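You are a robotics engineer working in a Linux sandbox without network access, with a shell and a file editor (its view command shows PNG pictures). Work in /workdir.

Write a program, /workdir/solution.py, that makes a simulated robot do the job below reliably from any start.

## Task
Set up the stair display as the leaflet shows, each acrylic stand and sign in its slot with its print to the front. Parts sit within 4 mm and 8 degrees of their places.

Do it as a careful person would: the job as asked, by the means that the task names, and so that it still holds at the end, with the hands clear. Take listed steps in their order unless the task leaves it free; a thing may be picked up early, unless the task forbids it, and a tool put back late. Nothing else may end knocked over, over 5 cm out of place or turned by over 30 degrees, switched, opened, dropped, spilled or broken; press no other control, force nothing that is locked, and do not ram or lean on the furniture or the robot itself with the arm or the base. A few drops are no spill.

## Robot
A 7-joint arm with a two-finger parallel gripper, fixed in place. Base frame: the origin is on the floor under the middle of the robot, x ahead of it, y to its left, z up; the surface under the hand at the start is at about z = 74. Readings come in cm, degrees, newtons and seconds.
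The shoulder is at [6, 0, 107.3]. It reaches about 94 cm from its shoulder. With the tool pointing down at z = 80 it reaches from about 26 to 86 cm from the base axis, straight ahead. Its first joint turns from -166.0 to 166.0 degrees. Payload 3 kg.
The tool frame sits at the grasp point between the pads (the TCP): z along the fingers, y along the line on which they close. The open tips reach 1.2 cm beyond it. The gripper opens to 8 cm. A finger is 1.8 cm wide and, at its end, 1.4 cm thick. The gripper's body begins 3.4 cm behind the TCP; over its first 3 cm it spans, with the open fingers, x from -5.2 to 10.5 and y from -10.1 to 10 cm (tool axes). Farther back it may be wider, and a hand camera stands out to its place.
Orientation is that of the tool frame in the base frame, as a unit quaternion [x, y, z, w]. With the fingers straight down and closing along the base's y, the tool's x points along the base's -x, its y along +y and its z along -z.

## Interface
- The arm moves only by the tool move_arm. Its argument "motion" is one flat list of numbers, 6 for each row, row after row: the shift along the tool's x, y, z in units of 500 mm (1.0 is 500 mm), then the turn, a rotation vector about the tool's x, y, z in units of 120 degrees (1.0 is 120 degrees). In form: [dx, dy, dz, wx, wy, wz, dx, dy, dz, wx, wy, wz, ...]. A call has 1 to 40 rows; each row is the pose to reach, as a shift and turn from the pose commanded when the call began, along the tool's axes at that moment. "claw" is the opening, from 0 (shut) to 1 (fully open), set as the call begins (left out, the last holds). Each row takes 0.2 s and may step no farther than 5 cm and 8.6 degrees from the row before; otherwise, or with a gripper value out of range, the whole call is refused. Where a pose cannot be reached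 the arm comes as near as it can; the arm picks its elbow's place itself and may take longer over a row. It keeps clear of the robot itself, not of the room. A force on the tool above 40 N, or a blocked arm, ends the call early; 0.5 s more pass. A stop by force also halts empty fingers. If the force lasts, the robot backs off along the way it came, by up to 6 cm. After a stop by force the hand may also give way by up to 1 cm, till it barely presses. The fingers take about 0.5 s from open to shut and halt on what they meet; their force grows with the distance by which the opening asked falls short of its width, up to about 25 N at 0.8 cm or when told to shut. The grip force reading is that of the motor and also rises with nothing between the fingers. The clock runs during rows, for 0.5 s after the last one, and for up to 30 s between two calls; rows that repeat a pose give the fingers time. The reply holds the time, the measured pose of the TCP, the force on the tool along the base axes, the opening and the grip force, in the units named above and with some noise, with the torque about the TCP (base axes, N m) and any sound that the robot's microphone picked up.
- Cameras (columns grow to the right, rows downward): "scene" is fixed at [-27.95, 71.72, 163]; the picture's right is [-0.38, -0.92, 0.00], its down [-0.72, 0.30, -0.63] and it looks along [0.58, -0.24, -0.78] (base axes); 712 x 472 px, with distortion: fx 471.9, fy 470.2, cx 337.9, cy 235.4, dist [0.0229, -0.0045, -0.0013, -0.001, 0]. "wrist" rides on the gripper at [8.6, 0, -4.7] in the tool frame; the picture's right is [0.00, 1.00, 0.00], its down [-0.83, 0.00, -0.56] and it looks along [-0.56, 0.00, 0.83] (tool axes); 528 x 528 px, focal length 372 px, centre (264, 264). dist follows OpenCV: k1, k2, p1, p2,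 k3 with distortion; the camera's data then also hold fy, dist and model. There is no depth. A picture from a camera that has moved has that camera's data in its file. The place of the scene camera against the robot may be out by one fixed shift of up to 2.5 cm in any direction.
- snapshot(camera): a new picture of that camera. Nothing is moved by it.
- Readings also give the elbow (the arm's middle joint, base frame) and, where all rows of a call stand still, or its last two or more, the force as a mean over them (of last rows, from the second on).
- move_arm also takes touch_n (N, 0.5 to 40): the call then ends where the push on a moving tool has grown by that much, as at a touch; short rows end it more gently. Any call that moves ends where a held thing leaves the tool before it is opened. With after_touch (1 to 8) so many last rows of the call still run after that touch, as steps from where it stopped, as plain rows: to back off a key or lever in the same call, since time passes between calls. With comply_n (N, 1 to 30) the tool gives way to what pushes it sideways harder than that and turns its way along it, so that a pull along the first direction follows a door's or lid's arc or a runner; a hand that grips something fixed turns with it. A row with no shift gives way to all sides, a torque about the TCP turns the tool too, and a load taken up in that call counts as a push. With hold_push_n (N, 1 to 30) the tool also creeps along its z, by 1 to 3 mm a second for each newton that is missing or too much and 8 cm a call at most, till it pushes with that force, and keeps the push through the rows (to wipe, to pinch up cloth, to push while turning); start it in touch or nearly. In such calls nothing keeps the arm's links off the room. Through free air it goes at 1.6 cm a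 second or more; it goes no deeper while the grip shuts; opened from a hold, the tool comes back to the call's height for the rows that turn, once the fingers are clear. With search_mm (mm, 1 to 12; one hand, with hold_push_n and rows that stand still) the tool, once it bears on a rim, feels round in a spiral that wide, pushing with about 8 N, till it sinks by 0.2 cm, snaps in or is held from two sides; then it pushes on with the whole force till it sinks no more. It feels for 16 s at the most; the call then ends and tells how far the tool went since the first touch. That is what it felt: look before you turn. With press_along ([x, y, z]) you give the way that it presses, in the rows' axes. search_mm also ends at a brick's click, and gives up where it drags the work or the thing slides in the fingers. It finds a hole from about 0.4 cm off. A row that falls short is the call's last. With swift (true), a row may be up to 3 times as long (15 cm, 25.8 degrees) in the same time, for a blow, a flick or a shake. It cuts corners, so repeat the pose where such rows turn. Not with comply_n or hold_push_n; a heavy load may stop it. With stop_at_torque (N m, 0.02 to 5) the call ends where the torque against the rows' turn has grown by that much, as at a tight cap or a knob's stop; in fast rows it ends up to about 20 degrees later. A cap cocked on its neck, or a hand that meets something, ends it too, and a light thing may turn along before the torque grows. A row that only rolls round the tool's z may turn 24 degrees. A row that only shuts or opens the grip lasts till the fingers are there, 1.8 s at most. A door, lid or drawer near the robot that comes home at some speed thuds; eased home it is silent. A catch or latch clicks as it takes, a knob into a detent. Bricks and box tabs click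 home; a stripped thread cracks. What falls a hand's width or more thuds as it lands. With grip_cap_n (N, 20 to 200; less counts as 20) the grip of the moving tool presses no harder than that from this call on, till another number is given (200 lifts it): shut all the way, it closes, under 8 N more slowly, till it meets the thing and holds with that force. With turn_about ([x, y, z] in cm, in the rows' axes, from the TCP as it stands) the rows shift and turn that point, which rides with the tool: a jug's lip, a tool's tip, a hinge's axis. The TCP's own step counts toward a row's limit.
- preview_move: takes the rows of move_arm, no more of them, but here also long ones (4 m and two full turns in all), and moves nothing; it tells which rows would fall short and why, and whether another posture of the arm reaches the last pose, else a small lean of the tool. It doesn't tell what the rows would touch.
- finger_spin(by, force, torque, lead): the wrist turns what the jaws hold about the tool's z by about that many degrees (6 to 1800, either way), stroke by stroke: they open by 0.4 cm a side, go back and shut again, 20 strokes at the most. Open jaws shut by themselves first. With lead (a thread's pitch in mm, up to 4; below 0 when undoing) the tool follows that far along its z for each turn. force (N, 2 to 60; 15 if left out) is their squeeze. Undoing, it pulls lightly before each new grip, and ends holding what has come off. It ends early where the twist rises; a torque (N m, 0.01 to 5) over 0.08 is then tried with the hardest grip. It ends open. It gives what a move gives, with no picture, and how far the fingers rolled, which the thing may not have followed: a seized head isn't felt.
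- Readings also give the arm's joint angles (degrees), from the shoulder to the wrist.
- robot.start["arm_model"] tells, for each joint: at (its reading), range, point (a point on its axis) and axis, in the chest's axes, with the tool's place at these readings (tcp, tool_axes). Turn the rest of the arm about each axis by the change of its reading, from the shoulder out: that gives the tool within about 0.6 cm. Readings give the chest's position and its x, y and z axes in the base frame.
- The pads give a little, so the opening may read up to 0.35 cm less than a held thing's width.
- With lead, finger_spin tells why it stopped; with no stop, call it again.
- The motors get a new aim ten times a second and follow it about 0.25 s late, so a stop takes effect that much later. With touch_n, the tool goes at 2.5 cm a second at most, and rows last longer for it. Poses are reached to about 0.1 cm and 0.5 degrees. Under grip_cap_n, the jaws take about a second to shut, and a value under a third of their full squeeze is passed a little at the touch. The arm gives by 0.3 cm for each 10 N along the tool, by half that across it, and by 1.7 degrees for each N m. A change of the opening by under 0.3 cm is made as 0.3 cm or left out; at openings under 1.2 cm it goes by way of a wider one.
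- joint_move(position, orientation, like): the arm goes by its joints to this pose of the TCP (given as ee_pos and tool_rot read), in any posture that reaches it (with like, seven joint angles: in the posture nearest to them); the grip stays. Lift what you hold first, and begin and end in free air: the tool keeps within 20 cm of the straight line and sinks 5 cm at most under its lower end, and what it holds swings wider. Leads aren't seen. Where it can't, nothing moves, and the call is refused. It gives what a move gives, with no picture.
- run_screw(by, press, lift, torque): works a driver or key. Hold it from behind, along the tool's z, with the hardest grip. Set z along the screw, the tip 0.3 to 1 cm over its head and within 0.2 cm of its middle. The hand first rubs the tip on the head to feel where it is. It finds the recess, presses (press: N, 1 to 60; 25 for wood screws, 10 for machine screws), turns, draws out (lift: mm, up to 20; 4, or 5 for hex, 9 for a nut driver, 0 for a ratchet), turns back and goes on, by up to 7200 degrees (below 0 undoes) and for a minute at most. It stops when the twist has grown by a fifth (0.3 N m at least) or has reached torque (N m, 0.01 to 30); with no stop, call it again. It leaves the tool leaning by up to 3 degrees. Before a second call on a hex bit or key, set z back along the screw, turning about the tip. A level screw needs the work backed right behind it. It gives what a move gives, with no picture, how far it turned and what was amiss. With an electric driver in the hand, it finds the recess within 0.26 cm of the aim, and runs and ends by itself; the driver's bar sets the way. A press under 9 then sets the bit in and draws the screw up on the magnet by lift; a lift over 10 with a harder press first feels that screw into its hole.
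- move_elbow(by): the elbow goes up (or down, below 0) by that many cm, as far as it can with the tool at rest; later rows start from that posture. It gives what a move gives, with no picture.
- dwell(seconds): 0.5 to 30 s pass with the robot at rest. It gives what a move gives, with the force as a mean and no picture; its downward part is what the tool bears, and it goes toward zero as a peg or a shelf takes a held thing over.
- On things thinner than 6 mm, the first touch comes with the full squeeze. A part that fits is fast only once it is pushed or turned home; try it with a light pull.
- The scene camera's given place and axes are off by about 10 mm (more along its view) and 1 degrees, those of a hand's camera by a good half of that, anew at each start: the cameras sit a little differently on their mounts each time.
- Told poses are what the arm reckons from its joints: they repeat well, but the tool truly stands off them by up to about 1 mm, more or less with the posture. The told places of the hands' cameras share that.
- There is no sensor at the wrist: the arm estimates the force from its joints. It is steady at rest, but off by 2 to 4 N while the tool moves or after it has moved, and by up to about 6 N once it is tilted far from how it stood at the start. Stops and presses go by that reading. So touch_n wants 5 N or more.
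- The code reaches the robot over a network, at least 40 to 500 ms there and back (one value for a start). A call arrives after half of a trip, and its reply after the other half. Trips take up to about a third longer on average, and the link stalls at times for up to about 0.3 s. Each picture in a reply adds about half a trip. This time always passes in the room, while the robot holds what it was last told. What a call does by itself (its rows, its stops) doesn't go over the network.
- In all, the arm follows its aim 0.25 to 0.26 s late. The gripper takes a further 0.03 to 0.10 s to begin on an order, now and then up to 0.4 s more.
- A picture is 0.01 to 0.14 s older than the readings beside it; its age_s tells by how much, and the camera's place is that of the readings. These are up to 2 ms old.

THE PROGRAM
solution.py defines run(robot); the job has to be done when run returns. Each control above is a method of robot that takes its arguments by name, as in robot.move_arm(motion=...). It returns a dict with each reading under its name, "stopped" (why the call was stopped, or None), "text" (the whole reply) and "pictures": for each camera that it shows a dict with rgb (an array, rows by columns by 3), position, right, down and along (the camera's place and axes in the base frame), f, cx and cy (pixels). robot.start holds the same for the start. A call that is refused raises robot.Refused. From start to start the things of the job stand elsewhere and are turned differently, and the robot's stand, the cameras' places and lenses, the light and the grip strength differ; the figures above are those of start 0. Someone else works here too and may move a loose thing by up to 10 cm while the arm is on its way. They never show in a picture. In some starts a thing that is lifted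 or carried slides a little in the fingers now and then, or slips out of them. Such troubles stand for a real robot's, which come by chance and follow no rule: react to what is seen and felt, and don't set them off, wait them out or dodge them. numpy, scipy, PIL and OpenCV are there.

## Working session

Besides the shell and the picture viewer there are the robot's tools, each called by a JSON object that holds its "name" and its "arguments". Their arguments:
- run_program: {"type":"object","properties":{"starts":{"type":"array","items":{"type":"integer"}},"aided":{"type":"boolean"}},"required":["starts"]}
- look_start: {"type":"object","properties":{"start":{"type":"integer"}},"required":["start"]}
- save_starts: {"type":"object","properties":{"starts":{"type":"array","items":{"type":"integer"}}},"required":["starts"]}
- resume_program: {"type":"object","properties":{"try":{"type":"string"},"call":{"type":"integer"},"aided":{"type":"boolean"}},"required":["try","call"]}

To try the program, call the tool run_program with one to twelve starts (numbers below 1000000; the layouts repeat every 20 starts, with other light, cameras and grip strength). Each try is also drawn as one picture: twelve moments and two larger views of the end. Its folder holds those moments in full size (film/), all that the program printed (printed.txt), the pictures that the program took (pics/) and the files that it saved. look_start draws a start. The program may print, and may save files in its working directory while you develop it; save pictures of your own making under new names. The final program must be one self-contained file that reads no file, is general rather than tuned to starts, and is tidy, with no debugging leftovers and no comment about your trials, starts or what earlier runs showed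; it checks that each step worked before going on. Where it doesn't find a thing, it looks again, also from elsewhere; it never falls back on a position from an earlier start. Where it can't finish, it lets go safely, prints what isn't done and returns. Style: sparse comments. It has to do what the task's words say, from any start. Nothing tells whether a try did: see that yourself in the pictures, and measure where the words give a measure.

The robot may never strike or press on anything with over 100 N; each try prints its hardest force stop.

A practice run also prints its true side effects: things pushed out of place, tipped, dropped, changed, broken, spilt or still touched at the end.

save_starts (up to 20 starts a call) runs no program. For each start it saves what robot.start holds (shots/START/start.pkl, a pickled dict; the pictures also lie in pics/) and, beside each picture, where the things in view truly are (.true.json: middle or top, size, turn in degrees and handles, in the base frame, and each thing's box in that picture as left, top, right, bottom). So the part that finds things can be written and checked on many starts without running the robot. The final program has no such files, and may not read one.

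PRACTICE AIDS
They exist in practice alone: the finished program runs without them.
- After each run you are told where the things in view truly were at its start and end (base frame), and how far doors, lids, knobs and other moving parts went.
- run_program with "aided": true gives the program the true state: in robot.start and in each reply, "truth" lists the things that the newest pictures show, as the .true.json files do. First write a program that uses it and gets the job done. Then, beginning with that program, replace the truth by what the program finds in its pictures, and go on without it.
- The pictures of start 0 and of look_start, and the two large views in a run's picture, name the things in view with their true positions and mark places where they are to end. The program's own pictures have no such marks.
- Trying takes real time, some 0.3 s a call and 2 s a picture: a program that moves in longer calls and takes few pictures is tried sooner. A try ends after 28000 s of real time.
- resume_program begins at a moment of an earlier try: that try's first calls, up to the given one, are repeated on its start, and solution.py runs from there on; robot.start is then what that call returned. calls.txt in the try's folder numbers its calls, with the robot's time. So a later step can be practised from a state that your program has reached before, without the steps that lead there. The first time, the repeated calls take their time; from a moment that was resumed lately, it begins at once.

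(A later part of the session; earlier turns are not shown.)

```bash
cd /workdir && cat dev/src/20_vision*
```

```text
# ---------------------------------------------------------------- vision

# Colours as log(red / green), log(blue / green), their spread, and the least brightness.
PAINTS = {
    "wood": (.20, -.29, .09, 45), "table": (-.19, .17, .12, 25), "teal": (-.23, -.08, .08, 60),
    "pink": (.16, .01, .08, 65), "white": (.01, -.06, .09, 85), "navy": (-.05, .50, .20, 10),
    "black": (.0, -.05, .20, 5), "bear": (.40, -.43, .08, 35), "star": (1.25, -.19, .3, 50),
    "cat": (.56, -1.08, .22, 60), "fish": (.33, .44, .14, 45), "frog": (-.43, -.58, .16, 40),
    "cloud": (-.45, .30, .09, 50), "bird": (.20, -1.17, .22, 60), "rabbit": (.50, .08, .12, 60),
    "price": (.05, -.08, .12, 60),
}

OUTLINE, CREASE, RIM = range(3)
Fit = namedtuple("Fit", "move quality count first matches")


class View:
    """One picture with the camera's pose and the hand as it stood."""

    def __init__(self, picture, mount=np.eye(4), balance=np.ones(3)):
        self.told = pose(picture["position"], np.array([picture[k] for k in ("right", "down", "along")]).T)
        self.told[:3, :3] = Rotation.from_matrix(self.told[:3, :3]).as_matrix()
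        self.camera = self.told @ mount
        self.rgb = picture["rgb"].astype(np.float32) * np.float32(balance)
        self.f, self.centre = picture["f"], np.array([picture["cx"], picture["cy"]]) - .5
        self.tool, self.hand = None, []

    @property
    def eye(self):
        return self.camera[:3, 3]

    def local(self, points):
        return (points - self.eye) @ self.camera[:3, :3]

    def project(self, points):
        c = self.local(points)
        return self.f * c[..., :2] / np.maximum(c[..., 2:], .1) + self.centre

    def rays(self, pixels):
        return np.c_[(pixels - self.centre) / self.f, np.ones(len(pixels))] @ self.camera[:3, :3].T

    def within(self, pixels, margin=0):
        return ((pixels >= margin) & (pixels <= np.array(self.rgb.shape[1::-1]) - 1 - margin)).all(-1)

    def colours(self, pixels):
        pixels = np.float32(pixels)
        return cv2.remap(self.rgb, pixels[..., 0], pixels[..., 1], cv2.INTER_LINEAR, borderMode=cv2.BORDER_REPLICATE)

    def depth(self, body, rays):
        """How far along the view each ray meets a body."""
        way = body.middle - self.eye
        near = np.linalg.norm(np.cross(unit(rays), way), axis=1) < body.shape.radius
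        found = np.full(len(rays), np.inf)
        if near.any():
            found[near] = body.shape.entry(apply(inv(body.T), self.eye), rays[near] @ body.T[:3, :3])
        return found


def likeness(rgb, paints):
    """From 0 to 1, how well colours match any of the paints."""
    log = np.log(rgb + 6)
    u, v, light = log[..., 0] - log[..., 1], log[..., 2] - log[..., 1], rgb.max(-1)
    return np.max([np.clip(3 * light / least - 2, 0, 1) / (1 + (((u - a) ** 2 + (v - b) ** 2) / (1.5 * s) ** 2) ** 2)
                   for a, b, s, least in (PAINTS[p] for p in paints)], axis=0)


def gain_for(colours, paint):
    """The white balance that makes these colours look like a paint."""
    log = np.log(np.median(colours, axis=0) + 6)
    return np.float32(np.exp(np.array([PAINTS[paint][0], 0, PAINTS[paint][1]]) - log + log[1]))


def table_colours(views):
    """The bluest pixels of some pictures."""
    colours = np.vstack([v.rgb[::4, ::4].reshape(-1, 3) for v in views])
    blue = (colours[:, 2] + 6) / (colours[:, 0] + 6)
    return colours[blue >= np.percentile(blue, 90)]


def model_edges(body, eye):
    """The edges of a body that stand out for an eye: their points, directions, outer sides and kinds."""
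    eye = apply(inv(body.T), eye)
    edges, rims = body.shape.edges, body.shape.rims
    facing = ((eye - edges[:, :1]) * edges[:, 2:]).sum(2) > 0
    outline = (facing[:, 0] != facing[:, 1]) & (apply(body.T, edges[:, 0])[:, 2] > TABLE + .25)
    up = edges[:, 2:] @ body.T[2, :3]
    crease = facing.all(1) & (up.max(1) > .8) & ((edges[:, 2] * edges[:, 3]).sum(1) < .3) & (body.shape is not TIPS)
    if abs(body.T[2, 2]) > .9 and body.shape is not TIPS:
        # Of what lies flat, the upper edges are sharper than the lower ones.
        outline &= up.min(1) > -.5
    rims = rims[unit(eye - rims[:, 0])[:, 2] > .35]
    outward = np.vstack([edges[outline, 2] + edges[outline, 3],
                         ((edges[:, 2] - edges[:, 3]) * np.sign(up[:, 1:] - up[:, :1]))[crease], rims[:, 3]])
    kinds = np.repeat([OUTLINE, CREASE, RIM], [outline.sum(), crease.sum(), len(rims)])
    edges = np.concatenate([edges[outline], edges[crease], rims])
    return apply(body.T, edges[:, 0]), edges[:, 1] @ body.T[:3, :3].T, outward @ body.T[:3, :3].T, kinds


def visible_edges(view, body, others):
    """Points on a body's edges that a view shows, with their outward normals in the picture and their kinds."""
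    points, along, outward, kinds = model_edges(body, view.eye)
    pixels, depth = view.project(points), view.local(points)[:, 2]
    way = view.project(points + .01 * along) - pixels
    normals = unit(way[:, ::-1] * (1, -1))
    normals *= np.sign(((view.project(points + .01 * outward) - pixels) * normals).sum(1, keepdims=True))
    keep = view.within(pixels, 5) & (depth > 3) & (np.linalg.norm(way, axis=1) * depth > .003 * view.f)
    points, pixels, normals, depth, kinds = (a[keep] for a in (points, pixels, normals, depth, kinds))
    outer, inner = view.rays(pixels + 3 * normals), view.rays(pixels - 3 * normals)
    keep = view.depth(body, outer) > np.where(kinds == OUTLINE, 1e3, depth - 1.5)
    for other in (*others, *view.hand):
        out, in_ = view.depth(other, np.vstack([outer, inner])).reshape(2, -1)
        keep &= np.minimum(out, in_ + .3) > depth - .05
        if other.paints[0] == body.paints[0]:
            keep &= (kinds != OUTLINE) | np.isinf(out)
    return points[keep], normals[keep], kinds[keep]


def edge_scores(view, paints, points, normals, kinds, reach):
    """Along each normal, in half pixels: how much each place looks like the body's edge, and its exact offset."""
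    offsets = np.arange(-reach - 3, reach + 3.1, .5)
    pixels = view.project(points)[:, None] + offsets[:, None] * normals[:, None]
    across = normals[:, None, ::-1] * (1, -1)
    rgb = sum(view.colours(pixels + k * across) for k in (-1, 0, 1)) / 3
    change = np.linalg.norm(gaussian_filter1d(rgb, 1.2, axis=1, order=1), axis=2)
    like, light = likeness(rgb, paints), rgb.sum(2)
    before, here, after = change[:, 5:-7], change[:, 6:-6], change[:, 7:-5]
    inside, outside = np.maximum(like[:, 2:-10], like[:, :-12]), np.minimum(like[:, 10:-2], like[:, 12:])
    darker = np.clip(6 * (1 - light[:, 9:-3] / (light[:, 3:-9] + 1)), 0, 1)
    faint = 1.2 + light[:, 6:-6] / 200
    score = (here > before) * (here >= after) * here ** 2 / (here ** 2 + faint ** 2) * (.15 + .85 * inside)
    score *= np.choose(kinds[:, None], [1 - .65 * outside, .6 + .4 * darker, darker]) * view.within(pixels[:, 6:-6], 1)
    exact = offsets[6:-6] + .25 * (after - before) / np.maximum(2 * here - before - after, 1e-6)
    return score, exact


def rates(view, points, normals, frame):
    """Pixels that each edge moves along its normal for small shifts and turns in a frame."""
    c = view.local(points)
    pull = (np.c_[normals, -(normals * c[:, :2]).sum(1) / c[:, 2]] * view.f / c[:, 2:]) @ view.camera[:3, :3].T
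    return np.c_[pull @ frame[:3, :3], np.cross(points - frame[:3, 3], pull) @ frame[:3, :3]]


def best_step(score, J, sigma, now):
    """Random search for the step that lays most edges on edges of the picture."""
    random = np.random.default_rng(0)
    pick = random.permutation(len(J))[:300]
    score, J, rows = score[pick], J[pick], np.arange(len(pick))
    best, width = np.zeros((1, 6)), 1.0
    spread = 2 * np.sqrt(((J * sigma) ** 2).sum(1).mean())
    for count in (1500, 600, 500, 400):
        blur = max(1.5, spread * width / 5)
        table = gaussian_filter1d(maximum_filter1d(score, 2 * int(blur) + 1, axis=1), blur / 1.5, axis=1)
        table = np.pad(table, ((0, 0), (1, 1)))
        steps = best[random.integers(len(best), size=count)] + random.normal(size=(count, 6)) * sigma * width
        steps = np.vstack([best, steps])
        index = np.clip((2 * steps @ J.T + table.shape[1] / 2).astype(int), 0, table.shape[1] - 1)
        value = table[rows, index].mean(1) - .004 * (((steps + now) / sigma) ** 2).sum(1)
        best, width = steps[np.argsort(-value)[:8]], width * .4
    return best[0]


def fit(bodies, views, others, frame, sigma):
    """The rigid move, likely within sigma (cm, degrees, in a frame), that lays bodies on their pictures."""
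    sigma = np.maximum(np.r_[sigma[:3], np.radians(sigma[3:])], 1e-4)
    now, move = np.zeros(6), np.eye(4)
    for stage in ("search", "search", "settle", "settle"):
        moved = [b.at(move @ b.T) for b in bodies]
        centre = move @ frame
        found = [(v, b, *visible_edges(v, b, [*others, *(m for m in moved if m is not b)]))
                 for v in views for b in moved]
        found = [f for f in found if len(f[2])]
        if sum(len(f[2]) for f in found) < 6:
            return Fit(np.eye(4), 0.0, 0, 0.0, [])
        J = np.vstack([rates(v, p, n, centre) for v, _, p, n, _ in found])
        width = sigma * (.4 if now.any() else 1)
        reach = int(np.clip(2.5 * np.sqrt(((J * width) ** 2).sum(1).max()), 4, 60)) if stage == "search" else 4
        score, exact = map(np.vstack, zip(*[edge_scores(v, b.paints, p, n, r, reach) for v, b, p, n, r in found]))
        # Edges of a rare direction count for more, those of the rounded stands for less.
        share = np.concatenate([(n @ n.T > .9).sum(1) ** -.5 * (.2 if b.name in STANDS else 1) for _, b, _, n, _ in found])
        share /= share.mean()
        step = best_step(score * share[:, None], J, width, now * width / sigma) if stage == "search" else np.zeros(6)
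        # Each picture may also be shifted a little, and its blur may make things look fatter.
        J = np.c_[J, np.vstack([np.kron([v is u for u in views], np.c_[n, np.ones(len(n))]) for v, _, _, n, _ in found])]
        prior = np.r_[sigma, (.8, .8, .4) * len(views)] ** -2
        rows, step, before = np.arange(len(J)), np.pad(step, (0, 3 * len(views))), np.pad(now, (0, 3 * len(views)))
        for tolerance in (1.5, 1.0, .7):
            fitness = score / (1 + ((exact - (J @ step)[:, None]) / tolerance) ** 2) ** 2
            column = fitness.argmax(1)
            weight, offset = share * fitness[rows, column], exact[rows, column]
            offset = np.where(weight > 0, offset, 0)
            A = J.T * weight * min(1.5, 150 * len(views) / len(J))
            step = np.linalg.solve(A @ J + np.diag(prior), A @ offset - before * prior)
        now = now + step[:6]
        move = frame @ pose(now[:3], rot(now[3:])) @ inv(frame)
    quality = score[rows, column] * np.exp(-((offset - J @ step) / 1.3) ** 2)
    cuts = np.cumsum([len(f[2]) for f in found])[:-1]
    matches = [(v, p, n, (v.project(p) * n).sum(1) + o, q, centre)
               for (v, _, p, n, _), o, q in zip(found, np.split(offset, cuts), np.split(quality, cuts))]
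    first = np.concatenate([np.full(len(f[2]), f[1] is moved[0]) for f in found])
    return Fit(move, (share * quality).mean(), len(J), quality[first].sum() / max(first.sum(), 20), matches)


def least_move(bodies, views, others, frame, sigmas):
    """The fit within the narrowest of the sigmas, unless a wider one is clearly better."""
    best = fit(bodies, views, others, frame, sigmas[0])
    for sigma in sigmas[1:]:
        if best.quality < .88:
            found = fit(bodies, views, others, frame, sigma)
            best = found if found.quality > best.quality + .07 else best
    return best


def calibrate(base, views, mount, doubt):
    """The camera's true place on its mount and the base's pose, from views of the base and the fingertips."""
    of_base, of_tips = [], []
    for v in views:
        v.camera = v.told @ mount
        found = fit([base], [v], [], base.T, doubt * np.array([.8, .8, .8, 1, 1, 1.5]))
        of_base += found.matches if found.quality > .45 else []
        bare = copy.copy(v)
        bare.hand = []
        tips = Body("tips", TIPS, ("black", "white"), v.tool)
        found = fit([tips], [bare], [], v.tool, doubt * np.array([.4, .4, .4, .7, .7, .7]))
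        of_tips += [(v, *m[1:]) for m in found.matches if found.quality > .55]
    start = level(base.T, TABLE + 2.2)

    def residuals(x):
        T = start @ pose(x[6:9], rot(x[9] * Z))
        out = [x[:3] / .7, x[3:6] / .012, x[6:] / (5, 5, .08, 1)]
        for v in views:
            v.camera = v.told @ pose(x[:3], rot(x[3:6]))
        for matches, weight in ((of_base, .2), (of_tips, .3)):
            for v, points, normals, offsets, quality, frame in matches:
                points = apply((T if matches is of_base else v.tool) @ inv(frame), points)
                out.append(((v.project(points) * normals).sum(1) - offsets) * quality * weight)
        return np.concatenate(out)

    x = np.r_[mount[:3, 3], rotvec(mount), np.zeros(4)]
    for scale in (1, .2):
        x = least_squares(residuals, x, loss="soft_l1", f_scale=scale, x_scale="jac").x
    residuals(x)
    return pose(x[:3], rot(x[3:6])), start @ pose(x[6:9], rot(x[9] * Z))


def face_colours(body, view, others, points):
    """Colours at those points of a body that a view shows."""
    points = apply(body.T, points)
    pixels, depth = view.project(points), view.local(points)[:, 2]
    rays = view.rays(pixels)
    seen = view.within(pixels, 2) & (depth > 2)
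    for other in (*others, *view.hand):
        seen &= view.depth(other, rays) > depth - .1
    return view.colours(pixels[None])[0][seen]


def printed_share(body, views, others, side):
    """The share of one face that is not of the part's own colour; None if that face is not seen."""
    low, high = body.shape.low, body.shape.high
    x, y = np.meshgrid(np.linspace(.55 * low[0], .55 * high[0], 14), np.linspace(1.5, .8 * high[1], 12))
    points = np.c_[x.ravel(), y.ravel(), np.full(x.size, side * high[2])]
    colours = [face_colours(body, v, others, points) for v in views
               if side * unit(v.eye - body.middle) @ body.T[:3, 2] > .3]
    if sum(map(len, colours)) < 40:
        return None
    return np.mean(likeness(np.vstack(colours), body.paints[:1]) < .2)


class Evidence:
    """Where a view shows a lost part's colours that no known thing accounts for."""

    def __init__(self, view, paints, others):
        self.view = view
        size = view.rgb.shape[0] // 3
        rays = view.rays(np.mgrid[:size, :size].reshape(2, -1).T[:, ::-1] * 3 + 1.0)
        self.depth, alike = np.full(len(rays), 999.0), np.zeros(len(rays), bool)
        for body in (*others, *view.hand):
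            depth = view.depth(body, rays)
            alike = np.where(depth < self.depth, body in view.hand or body.paints[0] == paints[0], alike)
            self.depth = np.minimum(self.depth, depth)
        self.depth = self.depth.reshape(size, size)
        like = likeness(cv2.resize(view.rgb, (size, size), interpolation=cv2.INTER_AREA), paints)
        self.value = np.where(maximum_filter(alike.reshape(size, size), 3), np.minimum(like - .45, 0), like - .45)

    def at(self, points, value=None):
        c = self.view.local(points)
        pixels = self.view.f * c[..., :2] / np.maximum(c[..., 2:], .1) + self.view.centre
        u, v = np.moveaxis(np.clip(pixels / 3, 0, len(self.depth) - 1).astype(int), -1, 0)
        seen = self.view.within(pixels) & (c[..., 2] < self.depth[v, u] + .6)
        return (self.value if value is None else value)[v, u] * seen


def seeds(evidence, centre, reach):
    """Places in space where the views agree that something unaccounted for is."""
    grid = np.mgrid[-reach:reach:.6, -reach:reach:.6, .3:15:.6].reshape(3, -1).T + (*centre[:2], TABLE)
    votes = np.array([e.at(grid, cv2.GaussianBlur(np.maximum(e.value, 0), (0, 0), 3)) for e in evidence])
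    votes = np.sqrt(votes).sum(0) - .5 * np.sqrt(votes).max(0)
    found = []
    while len(found) < 3 and votes.max() > .25:
        found.append(grid[votes.argmax()])
        votes[np.linalg.norm(grid - found[-1], axis=1) < 5] = 0
    return found


def silhouette_search(shape, evidence, places, levels):
    """Poses in which a shape covers most evidence, by a random search from flat and from leaning poses."""
    random = np.random.default_rng(1)
    points, normals = shape.skin[:, 0] - shape.middle, shape.skin[:, 1]

    def value(p, R):
        world, facing = points @ R.transpose(0, 2, 1) + p[:, None], normals @ R.transpose(0, 2, 1)
        total = sum((e.at(world) * np.maximum(facing @ unit(e.view.eye - p)[..., None], 0)[..., 0]).mean(1)
                    for e in evidence)
        return total - .1 * np.maximum(TABLE - .1 - world[..., 2].min(1), 0)

    n = 4000
    R = Rotation.random(n, random).as_matrix()
    R[::2] = Rotation.from_euler("yz", np.c_[np.pi * random.integers(2, size=n), 7 * random.random(n)][::2]).as_matrix()
    p = np.array(places)[random.integers(len(places), size=n)]
    p -= np.einsum("nij,nj->ni", R, .6 * points[random.integers(len(points), size=n)])
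    p[::2, 2] = levels[abs(p[::2, 2:] + random.normal(size=(n // 2, 1)) - levels).argmin(1)] + np.ptp(shape.corners[:, 2]) / 2
    best = value(p, R)
    for keep, width in [(120, 1), (120, .8), (60, .7), (60, .5), (40, .5), (40, .35), (30, .3), (30, .2), (30, .15), (30, .1)]:
        order = np.argsort(-best)[:keep]
        p, R, best = p[order], R[order], best[order]
        spin = random.normal(size=(keep * 25, 3)) * width * (1.2 / shape.radius + .1)
        step = random.normal(size=(keep * 25, 3)) * width * .8
        spin[::2, :2] = step[::2, 2] = 0
        q, Q = np.repeat(p, 25, 0) + step, Rotation.from_rotvec(spin).as_matrix() @ np.repeat(R, 25, 0)
        tried = value(q, Q).reshape(keep, 25)
        pick, better = tried.argmax(1) + 25 * np.arange(keep), tried.max(1) > best
        p[better], R[better], best[better] = q[pick][better], Q[pick][better], tried.max(1)[better]
    found = []
    for i in np.argsort(-best):
        T = pose(p[i], R[i])
        if best[i] > max(.03, .6 * best.max()) and all(d > 1 or w > 15 for d, w in (apart(T, F) for F, _ in found)):
            found.append((T, best[i]))
    return [(T @ shift(*-shape.middle), score) for T, score in found[:8]]


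class Chart:
    """The pictures laid flat on a level plane, two cells to the centimetre."""

    def __init__(self, views, z, low, high):
        self.low, self.z = np.asarray(low, float), z
        grid = np.stack(np.meshgrid(*[np.arange(a, b, .5) for a, b in zip(low, high)], [z], indexing="ij"), -1)[:, :, 0]
        self.layers = []
        for view in views:
            pixels = view.project(grid)
            seen = view.within(pixels, 2) & (view.local(grid)[..., 2] > 5)
            rays = view.rays(pixels[seen])
            seen[seen] = np.all([np.isinf(view.depth(b, rays)) for b in view.hand] + [np.ones(len(rays))], axis=0)
            self.layers.append((view.colours(pixels), seen))
        self.count = sum(seen for _, seen in self.layers)

    def of(self, *paints):
        total = sum(likeness(rgb, paints) * seen for rgb, seen in self.layers)
        return np.float32(total / np.maximum(self.count, 1))

    def without(self, *paints):
        return np.float32(self.count > 0) - self.of(*paints)

    def free_of(self, bodies):
        free = np.ones(self.count.shape, np.float32)
        for body in bodies:
            outline = cv2.convexHull(np.int32(2 * (body.corners[:, :2] - self.low))[:, ::-1].copy())
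            cv2.fillConvexPoly(free, outline, 0)
        return free

    def match(self, tests, count, spacing, turns=180):
        """Best poses for a pattern: each test is a map with boxes, and holes in them, where it should be high."""
        u = np.stack(np.mgrid[-26:26.1:.5, -26:26.1:.5], -1)
        best, angle = np.zeros((2, *self.count.shape))
        for a in range(0, turns, 4):
            v = u @ rot(np.radians(a) * Z)[:2, :2]
            value = 1.0
            for image, *boxes in tests:
                inside = [(abs(v - (x, y)) <= (w / 2, h / 2)).all(-1) for w, h, x, y in boxes]
                kernel = np.float32(inside[0] & ~inside[-1] if len(inside) > 1 else inside[0])
                value = value * cv2.filter2D(image, -1, kernel / kernel.sum(), borderType=cv2.BORDER_CONSTANT)
            angle[value > best] = a
            best = np.maximum(best, value)
        peaks = np.argwhere((best == maximum_filter(best, int(4 * spacing) + 1)) & (best > .25))
        peaks = sorted(map(tuple, peaks), key=lambda c: -best[c])[:count]
        return [shift(*(self.low + .5 * np.array(c)), self.z) @ turn(Z, angle[c]) for c in peaks]

    def blocks(self, shape, inside, outside, count):
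        w, d = (shape.high - shape.low)[:2]
        return self.match([(inside, (w, d, 0, 0)), (outside, (w + 2.6, d + 2.6, 0, 0), (w + .6, d + .6, 0, 0))],
                          count, min(3, d / 3))
```

```bash
cd /workdir && cat dev/src/30_arm* dev/src/40_grasp* dev/src/50_world*
```

```text
# ---------------------------------------------------------------- arm

SHOULDER = np.array([6.0, 0.0, 107.3])
DOWN = turn(Y, 180)


def posture(tools):
    """Elbow-up posture for tool poses: shoulder-wrist distance, joints 6 and 7, wrist and elbow."""
    x, y, z = tools[:, :3, 0], tools[:, :3, 1], tools[:, :3, 2]
    flange = tools[:, :3, 3] - 20.7 * z - SHOULDER
    forearm = unit(flange * (1, 1, 0))
    side = np.cross(Z, forearm)
    for _ in range(4):
        out = unit(forearm - z * (forearm * z).sum(1, keepdims=True))
        out *= np.where((np.cross(out, z) * side).sum(1, keepdims=True) < -.8, -1, 1)
        wrist = flange - 8.8 * out
        span = np.linalg.norm(wrist, axis=1)
        level = unit(wrist * (1, 1, 0))
        rise = np.arcsin(wrist[:, 2] / span)
        bend = np.arccos(np.clip((span ** 2 + 39.28 ** 2 - 32.66 ** 2) / (2 * 39.28 * span), -1, 1))
        pitch = (rise - bend - .212)[:, None]
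        forearm = level * np.cos(pitch) + Z * np.sin(pitch)
    q6 = np.degrees(np.arctan2((forearm * out).sum(1), (forearm * z).sum(1)))
    q7 = (np.degrees(np.arctan2((out * y).sum(1), -(out * x).sum(1))) + 225) % 360 - 225
    return span, q6, q7, wrist + SHOULDER, forearm


def strain(tools):
    """How awkward tool poses are for the arm; inf where they are out of reach."""
    span, q6, q7 = posture(tools)[:3]
    spare = np.minimum(q7 + 209, 119 - q7)
    cost = (np.clip(span - 67, 0, None) / 4) ** 2 + (np.clip(25 - spare, 0, None) / 20) ** 2
    cost += (np.clip(30 - q6, 0, None) / 25) ** 2
    return np.where((span < 71.4) & (span > 27) & (spare > 4) & (q6 > 3) & (q6 < 165), cost, np.inf)


def to_polar(T, q7=None):
    """Bearing, radius, height, lean (two angles) and twist of a tool pose."""
    d = T[:3, 3] - SHOULDER
    bearing = np.arctan2(d[1], d[0])
    R = rot(-bearing * Z) @ T[:3, :3] @ DOWN[:3, :3]
    lean = unit(np.cross(Z, R[:, 2])) * np.arccos(np.clip(R[2, 2], -1, 1))
    R = rot(-lean) @ R
    near = -np.radians(posture(T[None])[2][0] if q7 is None else q7)
    twist = (np.arctan2(R[1, 0], R[0, 0]) - near + np.pi) % (2 * np.pi) - np.pi + near
    return np.array([bearing, np.hypot(d[0], d[1]), T[2, 3], lean[0], lean[1], twist])


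def from_polar(c):
    R = rot(c[0] * Z)
    return pose(R @ (c[1], 0, 0) + (SHOULDER[0], SHOULDER[1], c[2]),
                R @ rot((c[3], c[4], 0)) @ rot(c[5] * Z) @ DOWN[:3, :3])


def swing(A, B, q7=None):
    """Closely spaced poses from A to B, round the robot and within the range of its last joint."""
    a, b = to_polar(A, q7), to_polar(B)
    d = abs(b - a)
    n = int(max(d[0] * max(a[1], b[1]) + d[1], d[2], 20 * np.linalg.norm(d[3:]))) + 2
    return [from_polar(a + (b - a) * t) for t in np.linspace(0, 1, n)]


def paced(path, step, sink, angle=7.0):
    """Rows along a path, at most step (sink when going down) and angle apart, easing in and out."""
    cost = [0.0]
    for A, B in zip(path, path[1:]):
        d, w = apart(A, B)
        cost.append(cost[-1] + max(d / step, (A[2, 3] - B[2, 3]) / sink, w / angle, 1e-6))
    n = int(np.ceil(cost[-1] + 1))
    pace = np.ones(n)
    pace[[0, -1]] = .5
    at = np.interp(np.cumsum(pace) / pace.sum() * cost[-1], cost, range(len(path)))
    return [blend(path[i], path[i + 1], t - i) for t in at for i in [min(int(t), len(path) - 2)]]


class Arm:
    def __init__(self, robot):
        self.robot = robot
        self.read(robot.start)
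        self.aim = self.tool.copy()

    def read(self, reply):
        self.tool = pose(reply["ee_pos"], Rotation.from_quat(reply["tool_rot"]).as_matrix())
        self.gap = reply["finger_gap"]
        self.force = np.array(reply["contact_force"], float)
        self.joints = np.array(reply["joint angles"], float)
        self.stopped = reply.get("stopped")

    def rows(self, poses):
        rows, last = [], np.zeros(3)
        for D in inv(self.aim) @ np.array(poses):
            short = np.degrees(rotvec(D))
            last = min((short, short - 360 * unit(short)), key=lambda r: np.linalg.norm(r - last))
            rows += [*D[:3, 3] / 50, *last / 120]
        return [float(v) for v in rows]

    def run(self, poses, gap=None, **options):
        """Goes through the poses; True if the last one was reached."""
        if gap is not None:
            options["claw"] = float(np.clip(gap / 8, 0, 1))
        for i in range(0, len(poses), 40):
            chunk = poses[i:i + 40]
            self.read(self.robot.move_arm(motion=self.rows(chunk), **options))
            d, w = apart(chunk[-1], self.tool)
            if self.stopped or d > .8 or w > 3:
                self.aim = self.tool.copy()
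                return False
            # The commanded pose is never told; the readings scatter round it.
            self.aim = blend(chunk[-1], self.tool, .3 if d < .2 and w < .8 else .9)
        return True

    def grip(self, gap):
        self.run([self.aim] * 3, gap)
        return self.gap

    def can_follow(self, poses):
        picks = np.unique(np.linspace(0, len(poses) - 1, 30).round().astype(int))
        try:
            reply = self.robot.preview_move(motion=self.rows([poses[i] for i in picks]))
        except self.robot.Refused:
            return True
        return "fall short" not in reply["text"]


# ---------------------------------------------------------------- the hand and its grips

def finger_boxes(gap):
    g = gap / 2
    return [(-.9, .9, g, g + 1.45, -.7, 1.2), (-1, 1, g, g + 2, -1.6, -.7), (-1.05, 1.05, g, g + 2.6, -3.4, -1.6)]


def hand_boxes(gap):
    """The hand's half with y above zero: fingers, palm, motor, camera, its stalk and the wrist."""
    y = max(9.3, 6.1 + gap / 2)
    return np.array(finger_boxes(gap) + [
        (-1.8, 1.8, -y, y, -4.8, -3.35), (-2.3, 2.3, -y, y, -12, -4.8), (-4.2, 0, -1.8, 1.8, -9, -3.65),
        (-5.3, 0, -1.8, 1.8, -9, -4.35), (6.7, 10.6, -1.8, 1.8, -7.4, -3.35), (0, 9, -1.2, 1.2, -11, -5.5),
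        (-5, 5, -5, 5, -30, -10)]).reshape(-1, 3, 2)


def hand_points(gap):
    points = np.vstack([np.stack(np.meshgrid(*[np.linspace(a, b, int((b - a) / 2.5) + 2) for a, b in box]), -1)
                        .reshape(-1, 3) for box in hand_boxes(gap)])
    return np.vstack([points, points * (1, -1, 1)])


CAMERA = np.array([8.6, 0, -4.7])
FINGER = Shape([box_corners(b) for b in finger_boxes(0)], step=1.0)


def forearm_balls(tools):
    wrist, way = posture(tools)[3:]
    return np.stack([wrist - way * d for d in (0, 9, 18)], 1)


def clearance(tools, gaps, points, support=TABLE):
    """Room between hand poses and points, up to 1 cm. Fingertips may come down to the support's height."""
    room = np.ones(len(tools))
    for i, (T, gap, balls) in enumerate(zip(tools, gaps, forearm_balls(tools))):
        boxes = hand_boxes(gap)
        middle, half = boxes.mean(2), (boxes[..., 1] - boxes[..., 0]) / 2
        lowest = T[2, 3] + middle @ (T[2, 0], -abs(T[2, 1]), T[2, 2]) - half @ abs(T[2, :3])
        if lowest[0] < TABLE - .1:
            room[i] = 0
            continue
        room[i] = min(1, lowest[1:].min() - TABLE, balls[:, 2].min() - 7 - TABLE)
        near = points[points[:, 2] > min(lowest.min(), balls[:, 2].min() - 7) - 1]
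        if len(near) and room[i] > 0:
            if balls[:, 2].min() - 8 < near[:, 2].max():
                room[i] = min(room[i], np.sqrt(((near[::4, None] - balls) ** 2).sum(2).min()) - 7)
            p = (near - T[:3, 3]) @ T[:3, :3]
            p[:, 1] = abs(p[:, 1])
            keep = (p[:, 2] < 2.2) & (p[:, 1] < 11) & (p[:, 0] > -6.3) & (p[:, 0] < 11.6)
            d = np.linalg.norm(np.maximum(abs(p[keep, None] - middle) - half, 0), axis=2)
            d[near[keep, 2] < support + .12, 0] = 1
            room[i] = min(room[i], d.min(initial=1))
    return room


Grip = namedtuple("Grip", "tool width cost flat")


def pinch(tcp, way, across, width, cost, flat=False):
    return [Grip(pose(tcp, np.array([np.cross(y, way), y, way]).T), width, cost, flat) for y in (across, -across)]


def face_grips(shape, centre, angles, overlaps, cost=0.0):
    """Grips on the two faces, coming in over the outline toward a point of it."""
    grips = []
    for angle in angles:
        way = rot(np.radians(angle) * Z) @ -Y
        rim = centre + way * (shape.entry(centre - 30 * way, way[None])[0] - 30)
        for overlap in overlaps:
            grips += pinch(rim + way * (overlap - 1.2), way, Z, shape.high[2] - shape.low[2],
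                           cost + (max(2.2 - overlap, 0) / .8) ** 2 + (angle / 60) ** 2 * (abs(angle) < 60))
    return grips


def edge_grips(site, width, tilts, depths, cost):
    """Grips across an upright part's width, with the site that far behind the fingertips."""
    ways = [rot(np.radians(tilt) * X) @ -Y for tilt in tilts]
    return [g for way in ways for depth in depths
            for g in pinch(site + way * (depth - 1.2), way, X, width, cost + (max(1.3 - depth, 0) / .7) ** 2)]


def flat_grips(shape, site, across, width, tilts, cost, sides=(1, -1), lift=.07):
    """Grips across a part that lies on a face, with the fingertips just off what it lies on."""
    pad = np.mgrid[-.88:.89:.11, -.6:1.21:.1].reshape(2, -1).T
    half, along = (shape.high[2] - shape.low[2]) / 2, np.cross(across, Z)
    grips = []
    for side, tilt in itertools.product(sides, tilts):
        way = rot(np.radians(tilt) * across) @ (-side * Z)
        points = pad @ np.array([np.cross(across, way), way])
        height = side * points[:, 2] - (side * points[:, 2]).min() + lift
        touching = points[height < 2 * half].mean(0)
        rise = lift - half - (side * points[:, 2]).min()
        grips += pinch(site - along * (touching @ along) + side * rise * Z, way, across, width, cost, True)
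    return grips


def both(*angles):
    return sorted({a * s for a in angles for s in (1, -1)})


def stand_grips(shape):
    right, left = (shape.corners[shape.corners[:, 0] * s > (shape.corners[:, 0] * s).max() - .03] for s in (1, -1))
    shorter = min((right, left), key=lambda side: np.ptp(side[:, 1]))
    site = np.array([shape.middle[0], shorter[:, 1].mean(), 0])
    width = shape.high[0] - shape.low[0]
    depths = (.6, .95, 1.3)
    if np.ptp(shorter[:, 1]) > 2:
        site[1], depths = shorter[:, 1].max(), (1.1, 1.4, 1.8, 2.3)
    grips = face_grips(shape, 3.6 * Y, both(0, 15, 30, 45, 75), (1.0, 1.25, 1.5, 1.8, 2.2, 2.7))
    grips += edge_grips(site, width, both(0, 8, 15, 24, 35, 45), depths, 1.0)
    site[1] = min(site[1], 4.35)
    return grips + flat_grips(shape, site, X, width, both(0, 15, 25, 35, 40, 45, 50), 1.5)


LYING = both(0, 15, 25, 35, 42, 48)
GRIPS = {shape: stand_grips(shape) for shape in STANDS.values()}
GRIPS[PANEL] = (face_grips(PANEL, np.array([5.2, 8, 0]), both(0, 15, 30, 45), (2.4, 3.2, 3.9))
                + face_grips(PANEL, np.array([0, 4, 0]), (0, 15, 30, 45), (1.8, 2.6), .3)
                + edge_grips(np.array([5.2, 10.2, 0]), 5.2, both(0, 10, 20, 27, 34, 41, 48), (1.6, 2.0, 2.4), .7)
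                + flat_grips(PANEL, np.array([5.2, 8.7, 0]), X, 5.2, LYING, 1.5)
                + flat_grips(PANEL, np.array([0, 3.8, 0]), Y, 7.6, both(0, 20), 2.5)
                + flat_grips(PANEL, np.array([-5.2, 2.0, 0]), Y, 4.0, both(0, 20), 3.0))
# With the camera close to it, a shelf would hide everything else.
GRIPS[SHELF] = [g._replace(cost=g.cost + (max(7 - abs(apply(g.tool, CAMERA)[2] + .5), 0) / 1.8) ** 2)
                for x in (0, -3.2, 3.2, -7, 7)
                for g in flat_grips(SHELF, np.array([x, 0, -.5]), Y, 4.4, both(0, 12, 18, 25, 38), (x / 4) ** 2, lift=.14)]
GRIPS[SHELF] += [g for s in (1, -1) for tilt in both(0, 25) for way in [rot(np.radians(tilt) * Z) @ (s * Y)]
                 for g in pinch(np.array([3.2, -1.4 * s, -.5]), way, Z, 1.0, 2.0)]
GRIPS[PLATE] = (face_grips(PLATE, 2 * Y, both(0, 7, 15, 180), (.9, 1.05, 1.2, 1.4, 1.7, 2.2))
                + [g for x in (-1, 1) for g in face_grips(PLATE, np.array([3.2 * x, 2.2, 0]),
                                                          [-x * a for a in (0, 35, 45, 55, 90)], (1.2, 1.7, 2.4), 1)]
                + [g for x in (-3.8, 0, 3.8) for g in flat_grips(PLATE, np.array([x, 2, 0]), Y, 4.0, LYING, 1.5)])


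# ---------------------------------------------------------------- what stands where, and what to do next

class Seat(namedtuple("Seat", "slot proper host local depth")):
    """A place for a part: in a slot of that depth, or lying on the table."""

    @property
    def T(self):
        return self.local if self.host is None else self.host.T @ self.local


Step = namedtuple("Step", "cost part take grip seat release")
REGRIP_COST = 5.0


class World:
    def __init__(self):
        self.base = Body("base", BASE, ("wood",))
        self.tray = Body("tray", TRAY, ("wood",))
        self.rack = Body("rack", RACK, ("wood",))
        self.leaflet = Body("leaflet", LEAFLET, ("white",))
        self.panels = [Body("side panel", PANEL, ("pink",)) for _ in range(2)]
        self.shelves = [Body("shelf", SHELF, ("teal",)) for _ in range(3)]
        self.stands = [Body(name, shape, ("white", name)) for name, shape in STANDS.items()]
        self.plate = Body("name plate", PLATE, ("navy",))
        self.parts = [*self.panels, *self.shelves, *self.stands, self.plate]
        self.bodies = [self.base, self.tray, self.rack, self.leaflet, *self.parts]
        self.bare = np.zeros((0, 2))
        for shelf in self.shelves:
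            shelf.least_fit = .72

    def known(self, *without):
        return [b for b in self.bodies if b.T is not None and b not in without]

    def group(self, body):
        """A body and all that rides on it."""
        return [body] + [r for b in self.known() if b.host is body for r in self.group(b)]

    def move(self, body, move):
        for b in self.group(body):
            b.T = move @ b.T

    def holder(self, slot):
        return next((p for p in self.parts if p.seat and p.seat.slot == slot), None)

    def points(self, *without):
        return np.vstack([np.zeros((0, 3))] + [apply(b.T, b.shape.points) for b in self.known(*without)])

    def seats(self, part):
        """The slots that are free for a part, in every way that it goes in."""
        def ways(slot, host, T, depth, final=False):
            return [Seat(slot, final and not a, host, T @ turn(Z, a) @ UPRIGHT, depth) for a in (0, 180)]

        seats = []
        if part.shape is PANEL:
            for s in (-1, 1):
                seats += ways(("groove", s), self.base, shift(10.8 * s, 1.2, -1.4) @ turn(Z, 90), 1.4, True)
                seats += ways(("rack", s), self.rack, shift(0, 3 * s, -1.2), 1.2)
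        elif part.shape is SHELF:
            seats = [Seat(("step", k), True, self.base, shift(0, 1 + y, h - .4) @ turn(Z, a), 1.0)
                     for k, (y, h) in enumerate(STEPS) for a in (0, 180)]
        elif part.shape is PLATE:
            seats = ways("front", self.base, shift(0, -8.5, -1.4), 1.4, True)
            seats += ways("tray", self.tray, shift(0, 11.75, -1), 1.0)
            seats += [s._replace(proper=False, local=s.local @ shift(0, 5, 0) @ turn(Z, a) @ shift(0, -2, 0))
                      for s in seats for a in (90, -90)]
        else:
            for k, (x, y) in enumerate(TRAY_SLOTS):
                seats += ways(("tray", k), self.tray, shift(x, y, -1), 1.0)
            for k, j in itertools.product(range(3), range(3)):
                shelf = self.holder(("step", k))
                if shelf:
                    way = round(shelf.T[:3, 0] @ self.base.T[:3, 0])
                    T = turn(Z, 90 - 90 * way) @ shift(6.4 * (j - 1), 0, -1)
                    seats += ways(("shelf", k, j), shelf, T, 1.0, ROWS[k][j] == part.name)
        return [s for s in seats if s.host.T is not None and self.holder(s.slot) in (None, part)]

    def table_seats(self, part):
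        """Ways to lay a part on the freest spots of the table."""
        points = self.points(part)[::5, :2]
        room = cKDTree(points).query(self.bare)[0]
        radius = np.linalg.norm(self.bare - SHOULDER[:2], axis=1)
        value = np.minimum(room, 16) - .15 * abs(radius - 56) - .05 * np.linalg.norm(self.bare - part.middle[:2], axis=1)
        value[room < min(part.shape.radius + 2, 11)] = -np.inf
        seats = []
        while len(seats) < 48 and len(value) and np.isfinite(value.max()):
            spot = self.bare[value.argmax()]
            value[np.linalg.norm(self.bare - spot, axis=1) < 14] = -np.inf
            for a, flip in itertools.product(range(0, 360, 45), (0, 180)):
                T = shift(*spot, TABLE + np.ptp(part.shape.corners[:, 2]) / 2) @ turn(Z, a) @ turn(Y, flip)
                T = T @ shift(*-part.shape.middle)
                if part.shape.distance(apply(inv(T), np.c_[points, np.full(len(points), TABLE + .2)])).min() > 1.5:
                    seats.append(Seat(None, False, None, T, 0.0))
        return seats

    def costs(self, part, T, points, wanted):
        """For each of a part's grips, the cost of having the hand on it at pose T."""
        grips = GRIPS[part.shape]
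        tools = T @ np.array([g.tool for g in grips])
        tilt = np.degrees(np.arccos(np.clip(-tools[:, 2, 2], -1, 1)))
        cost = strain(tools) + (tilt / 45) ** 2 + 3 * np.clip(-tools[:, 2, 0] - .1, 0, 1) ** 2
        cost[(tilt > 62) | ~wanted] = np.inf
        check = np.flatnonzero(np.isfinite(cost))
        if len(check):
            points = points[np.linalg.norm(points[:, :2] - apply(T, part.shape.middle)[:2], axis=1) < 42]
            room = clearance(tools[check], [max(1.3, grips[i].width + .55) for i in check], points,
                             apply(T, part.shape.corners)[:, 2].min())
            cost[check] += np.where(room > .1, (np.clip(.6 - room, 0, 1) / .28) ** 2, np.inf)
        return cost

    def releases(self, part, seat):
        """Poses, relative to the seat, in which a part may be let go to drop the rest of the way."""
        if part.shape is PANEL and seat.host:
            # Its low end goes in first: caught on the rim, it would swing round in the fingers.
            return [(0.0, shift(.07, .18, 0) @ turn(Z, 1.3))]
        found = [(0.0, np.eye(4))]
        if seat.proper and part.shape not in (PANEL, SHELF):
            found.append((.8, shift(0, seat.depth - .6, 0)))
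            leans = ((3, .6), (3, .7), (4, .6), (4, .7), (5, .6), (5, .7)) if part.shape is PLATE else ((4, .55),)
            found += [(1.5 + (lean / 5) ** 2 + 4 * (.7 - inside), shift(0, seat.depth, 0) @ turn(X, lean) @ shift(0, -inside, 0))
                      for lean, inside in leans]
        return found

    def takes(self, part, points):
        """For each grip, the cost of taking a part with it and the part's pose as it does: far off, it may be leant."""
        grips = GRIPS[part.shape]
        own = np.array([g.cost for g in grips]) + part.doubts
        leans = (0, 4, -4, 7, -7, 10, -10) if part.seat and part.shape is not SHELF and part.shape is not PANEL else (0,)
        poses = np.array([shift(0, 2, 0) @ turn(X, lean) @ shift(0, -2, 0) for lean in leans])
        costs, wanted = [], np.ones(len(grips), bool)
        for lean, take in zip(leans, poses):
            costs.append(own + (lean / 4) ** 2 + self.costs(part, part.T @ take, points, wanted))
            if not lean:
                wanted = np.array([g.width < 1 for g in grips]) & (posture(part.T @ [g.tool for g in grips])[0] > 70)
        return np.min(costs, axis=0), poses[np.argmin(costs, axis=0)]

    def steps(self, part, seats):
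        """Ways to take a part straight to one of the seats, the best first."""
        points = self.points(part)
        start, takes = self.takes(part, points)
        steps = []
        for seat in seats:
            for extra, release in self.releases(part, seat):
                cost = start + extra + self.costs(part, seat.T @ release, points, np.isfinite(start))
                steps += [Step(cost[i], part, takes[i], i, seat, release) for i in np.flatnonzero(np.isfinite(cost))]
        return sorted(steps, key=lambda s: s.cost)

    def detours(self, part, goals):
        """First steps of the ways to a goal on which the part is put down and gripped anew, the best first."""
        grips, points = GRIPS[part.shape], self.points(part)
        own = np.array([g.cost for g in grips]) + REGRIP_COST
        every = np.ones(len(grips), bool)
        start, takes = self.takes(part, points)
        if not np.isfinite(start).any():
            return []
        seats = [s for s in self.seats(part) if not s.proper and part.shape is not SHELF] + self.table_seats(part)
        seats = [s for s in seats if max(apart(s.T, part.T)) > 1]
        if not seats:
            return []
        table = np.array([self.costs(part, s.T, points, every) for s in seats])
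        finish = np.min([extra + self.costs(part, s.T @ release, points, every)
                         for s in goals for extra, release in self.releases(part, s)], axis=0)
        for _ in range(4):
            left = (table + own + finish).min(1)
            finish = np.minimum(finish, (table + left[:, None]).min(0))
        cost = start + REGRIP_COST + table + left[:, None]
        order = [np.unravel_index(i, cost.shape) for i in np.argsort(cost, axis=None)[:200]]
        return [Step(cost[k, i], part, takes[i], i, seats[k], self.releases(part, seats[k])[0][1])
                for k, i in order if np.isfinite(cost[k, i])]
```

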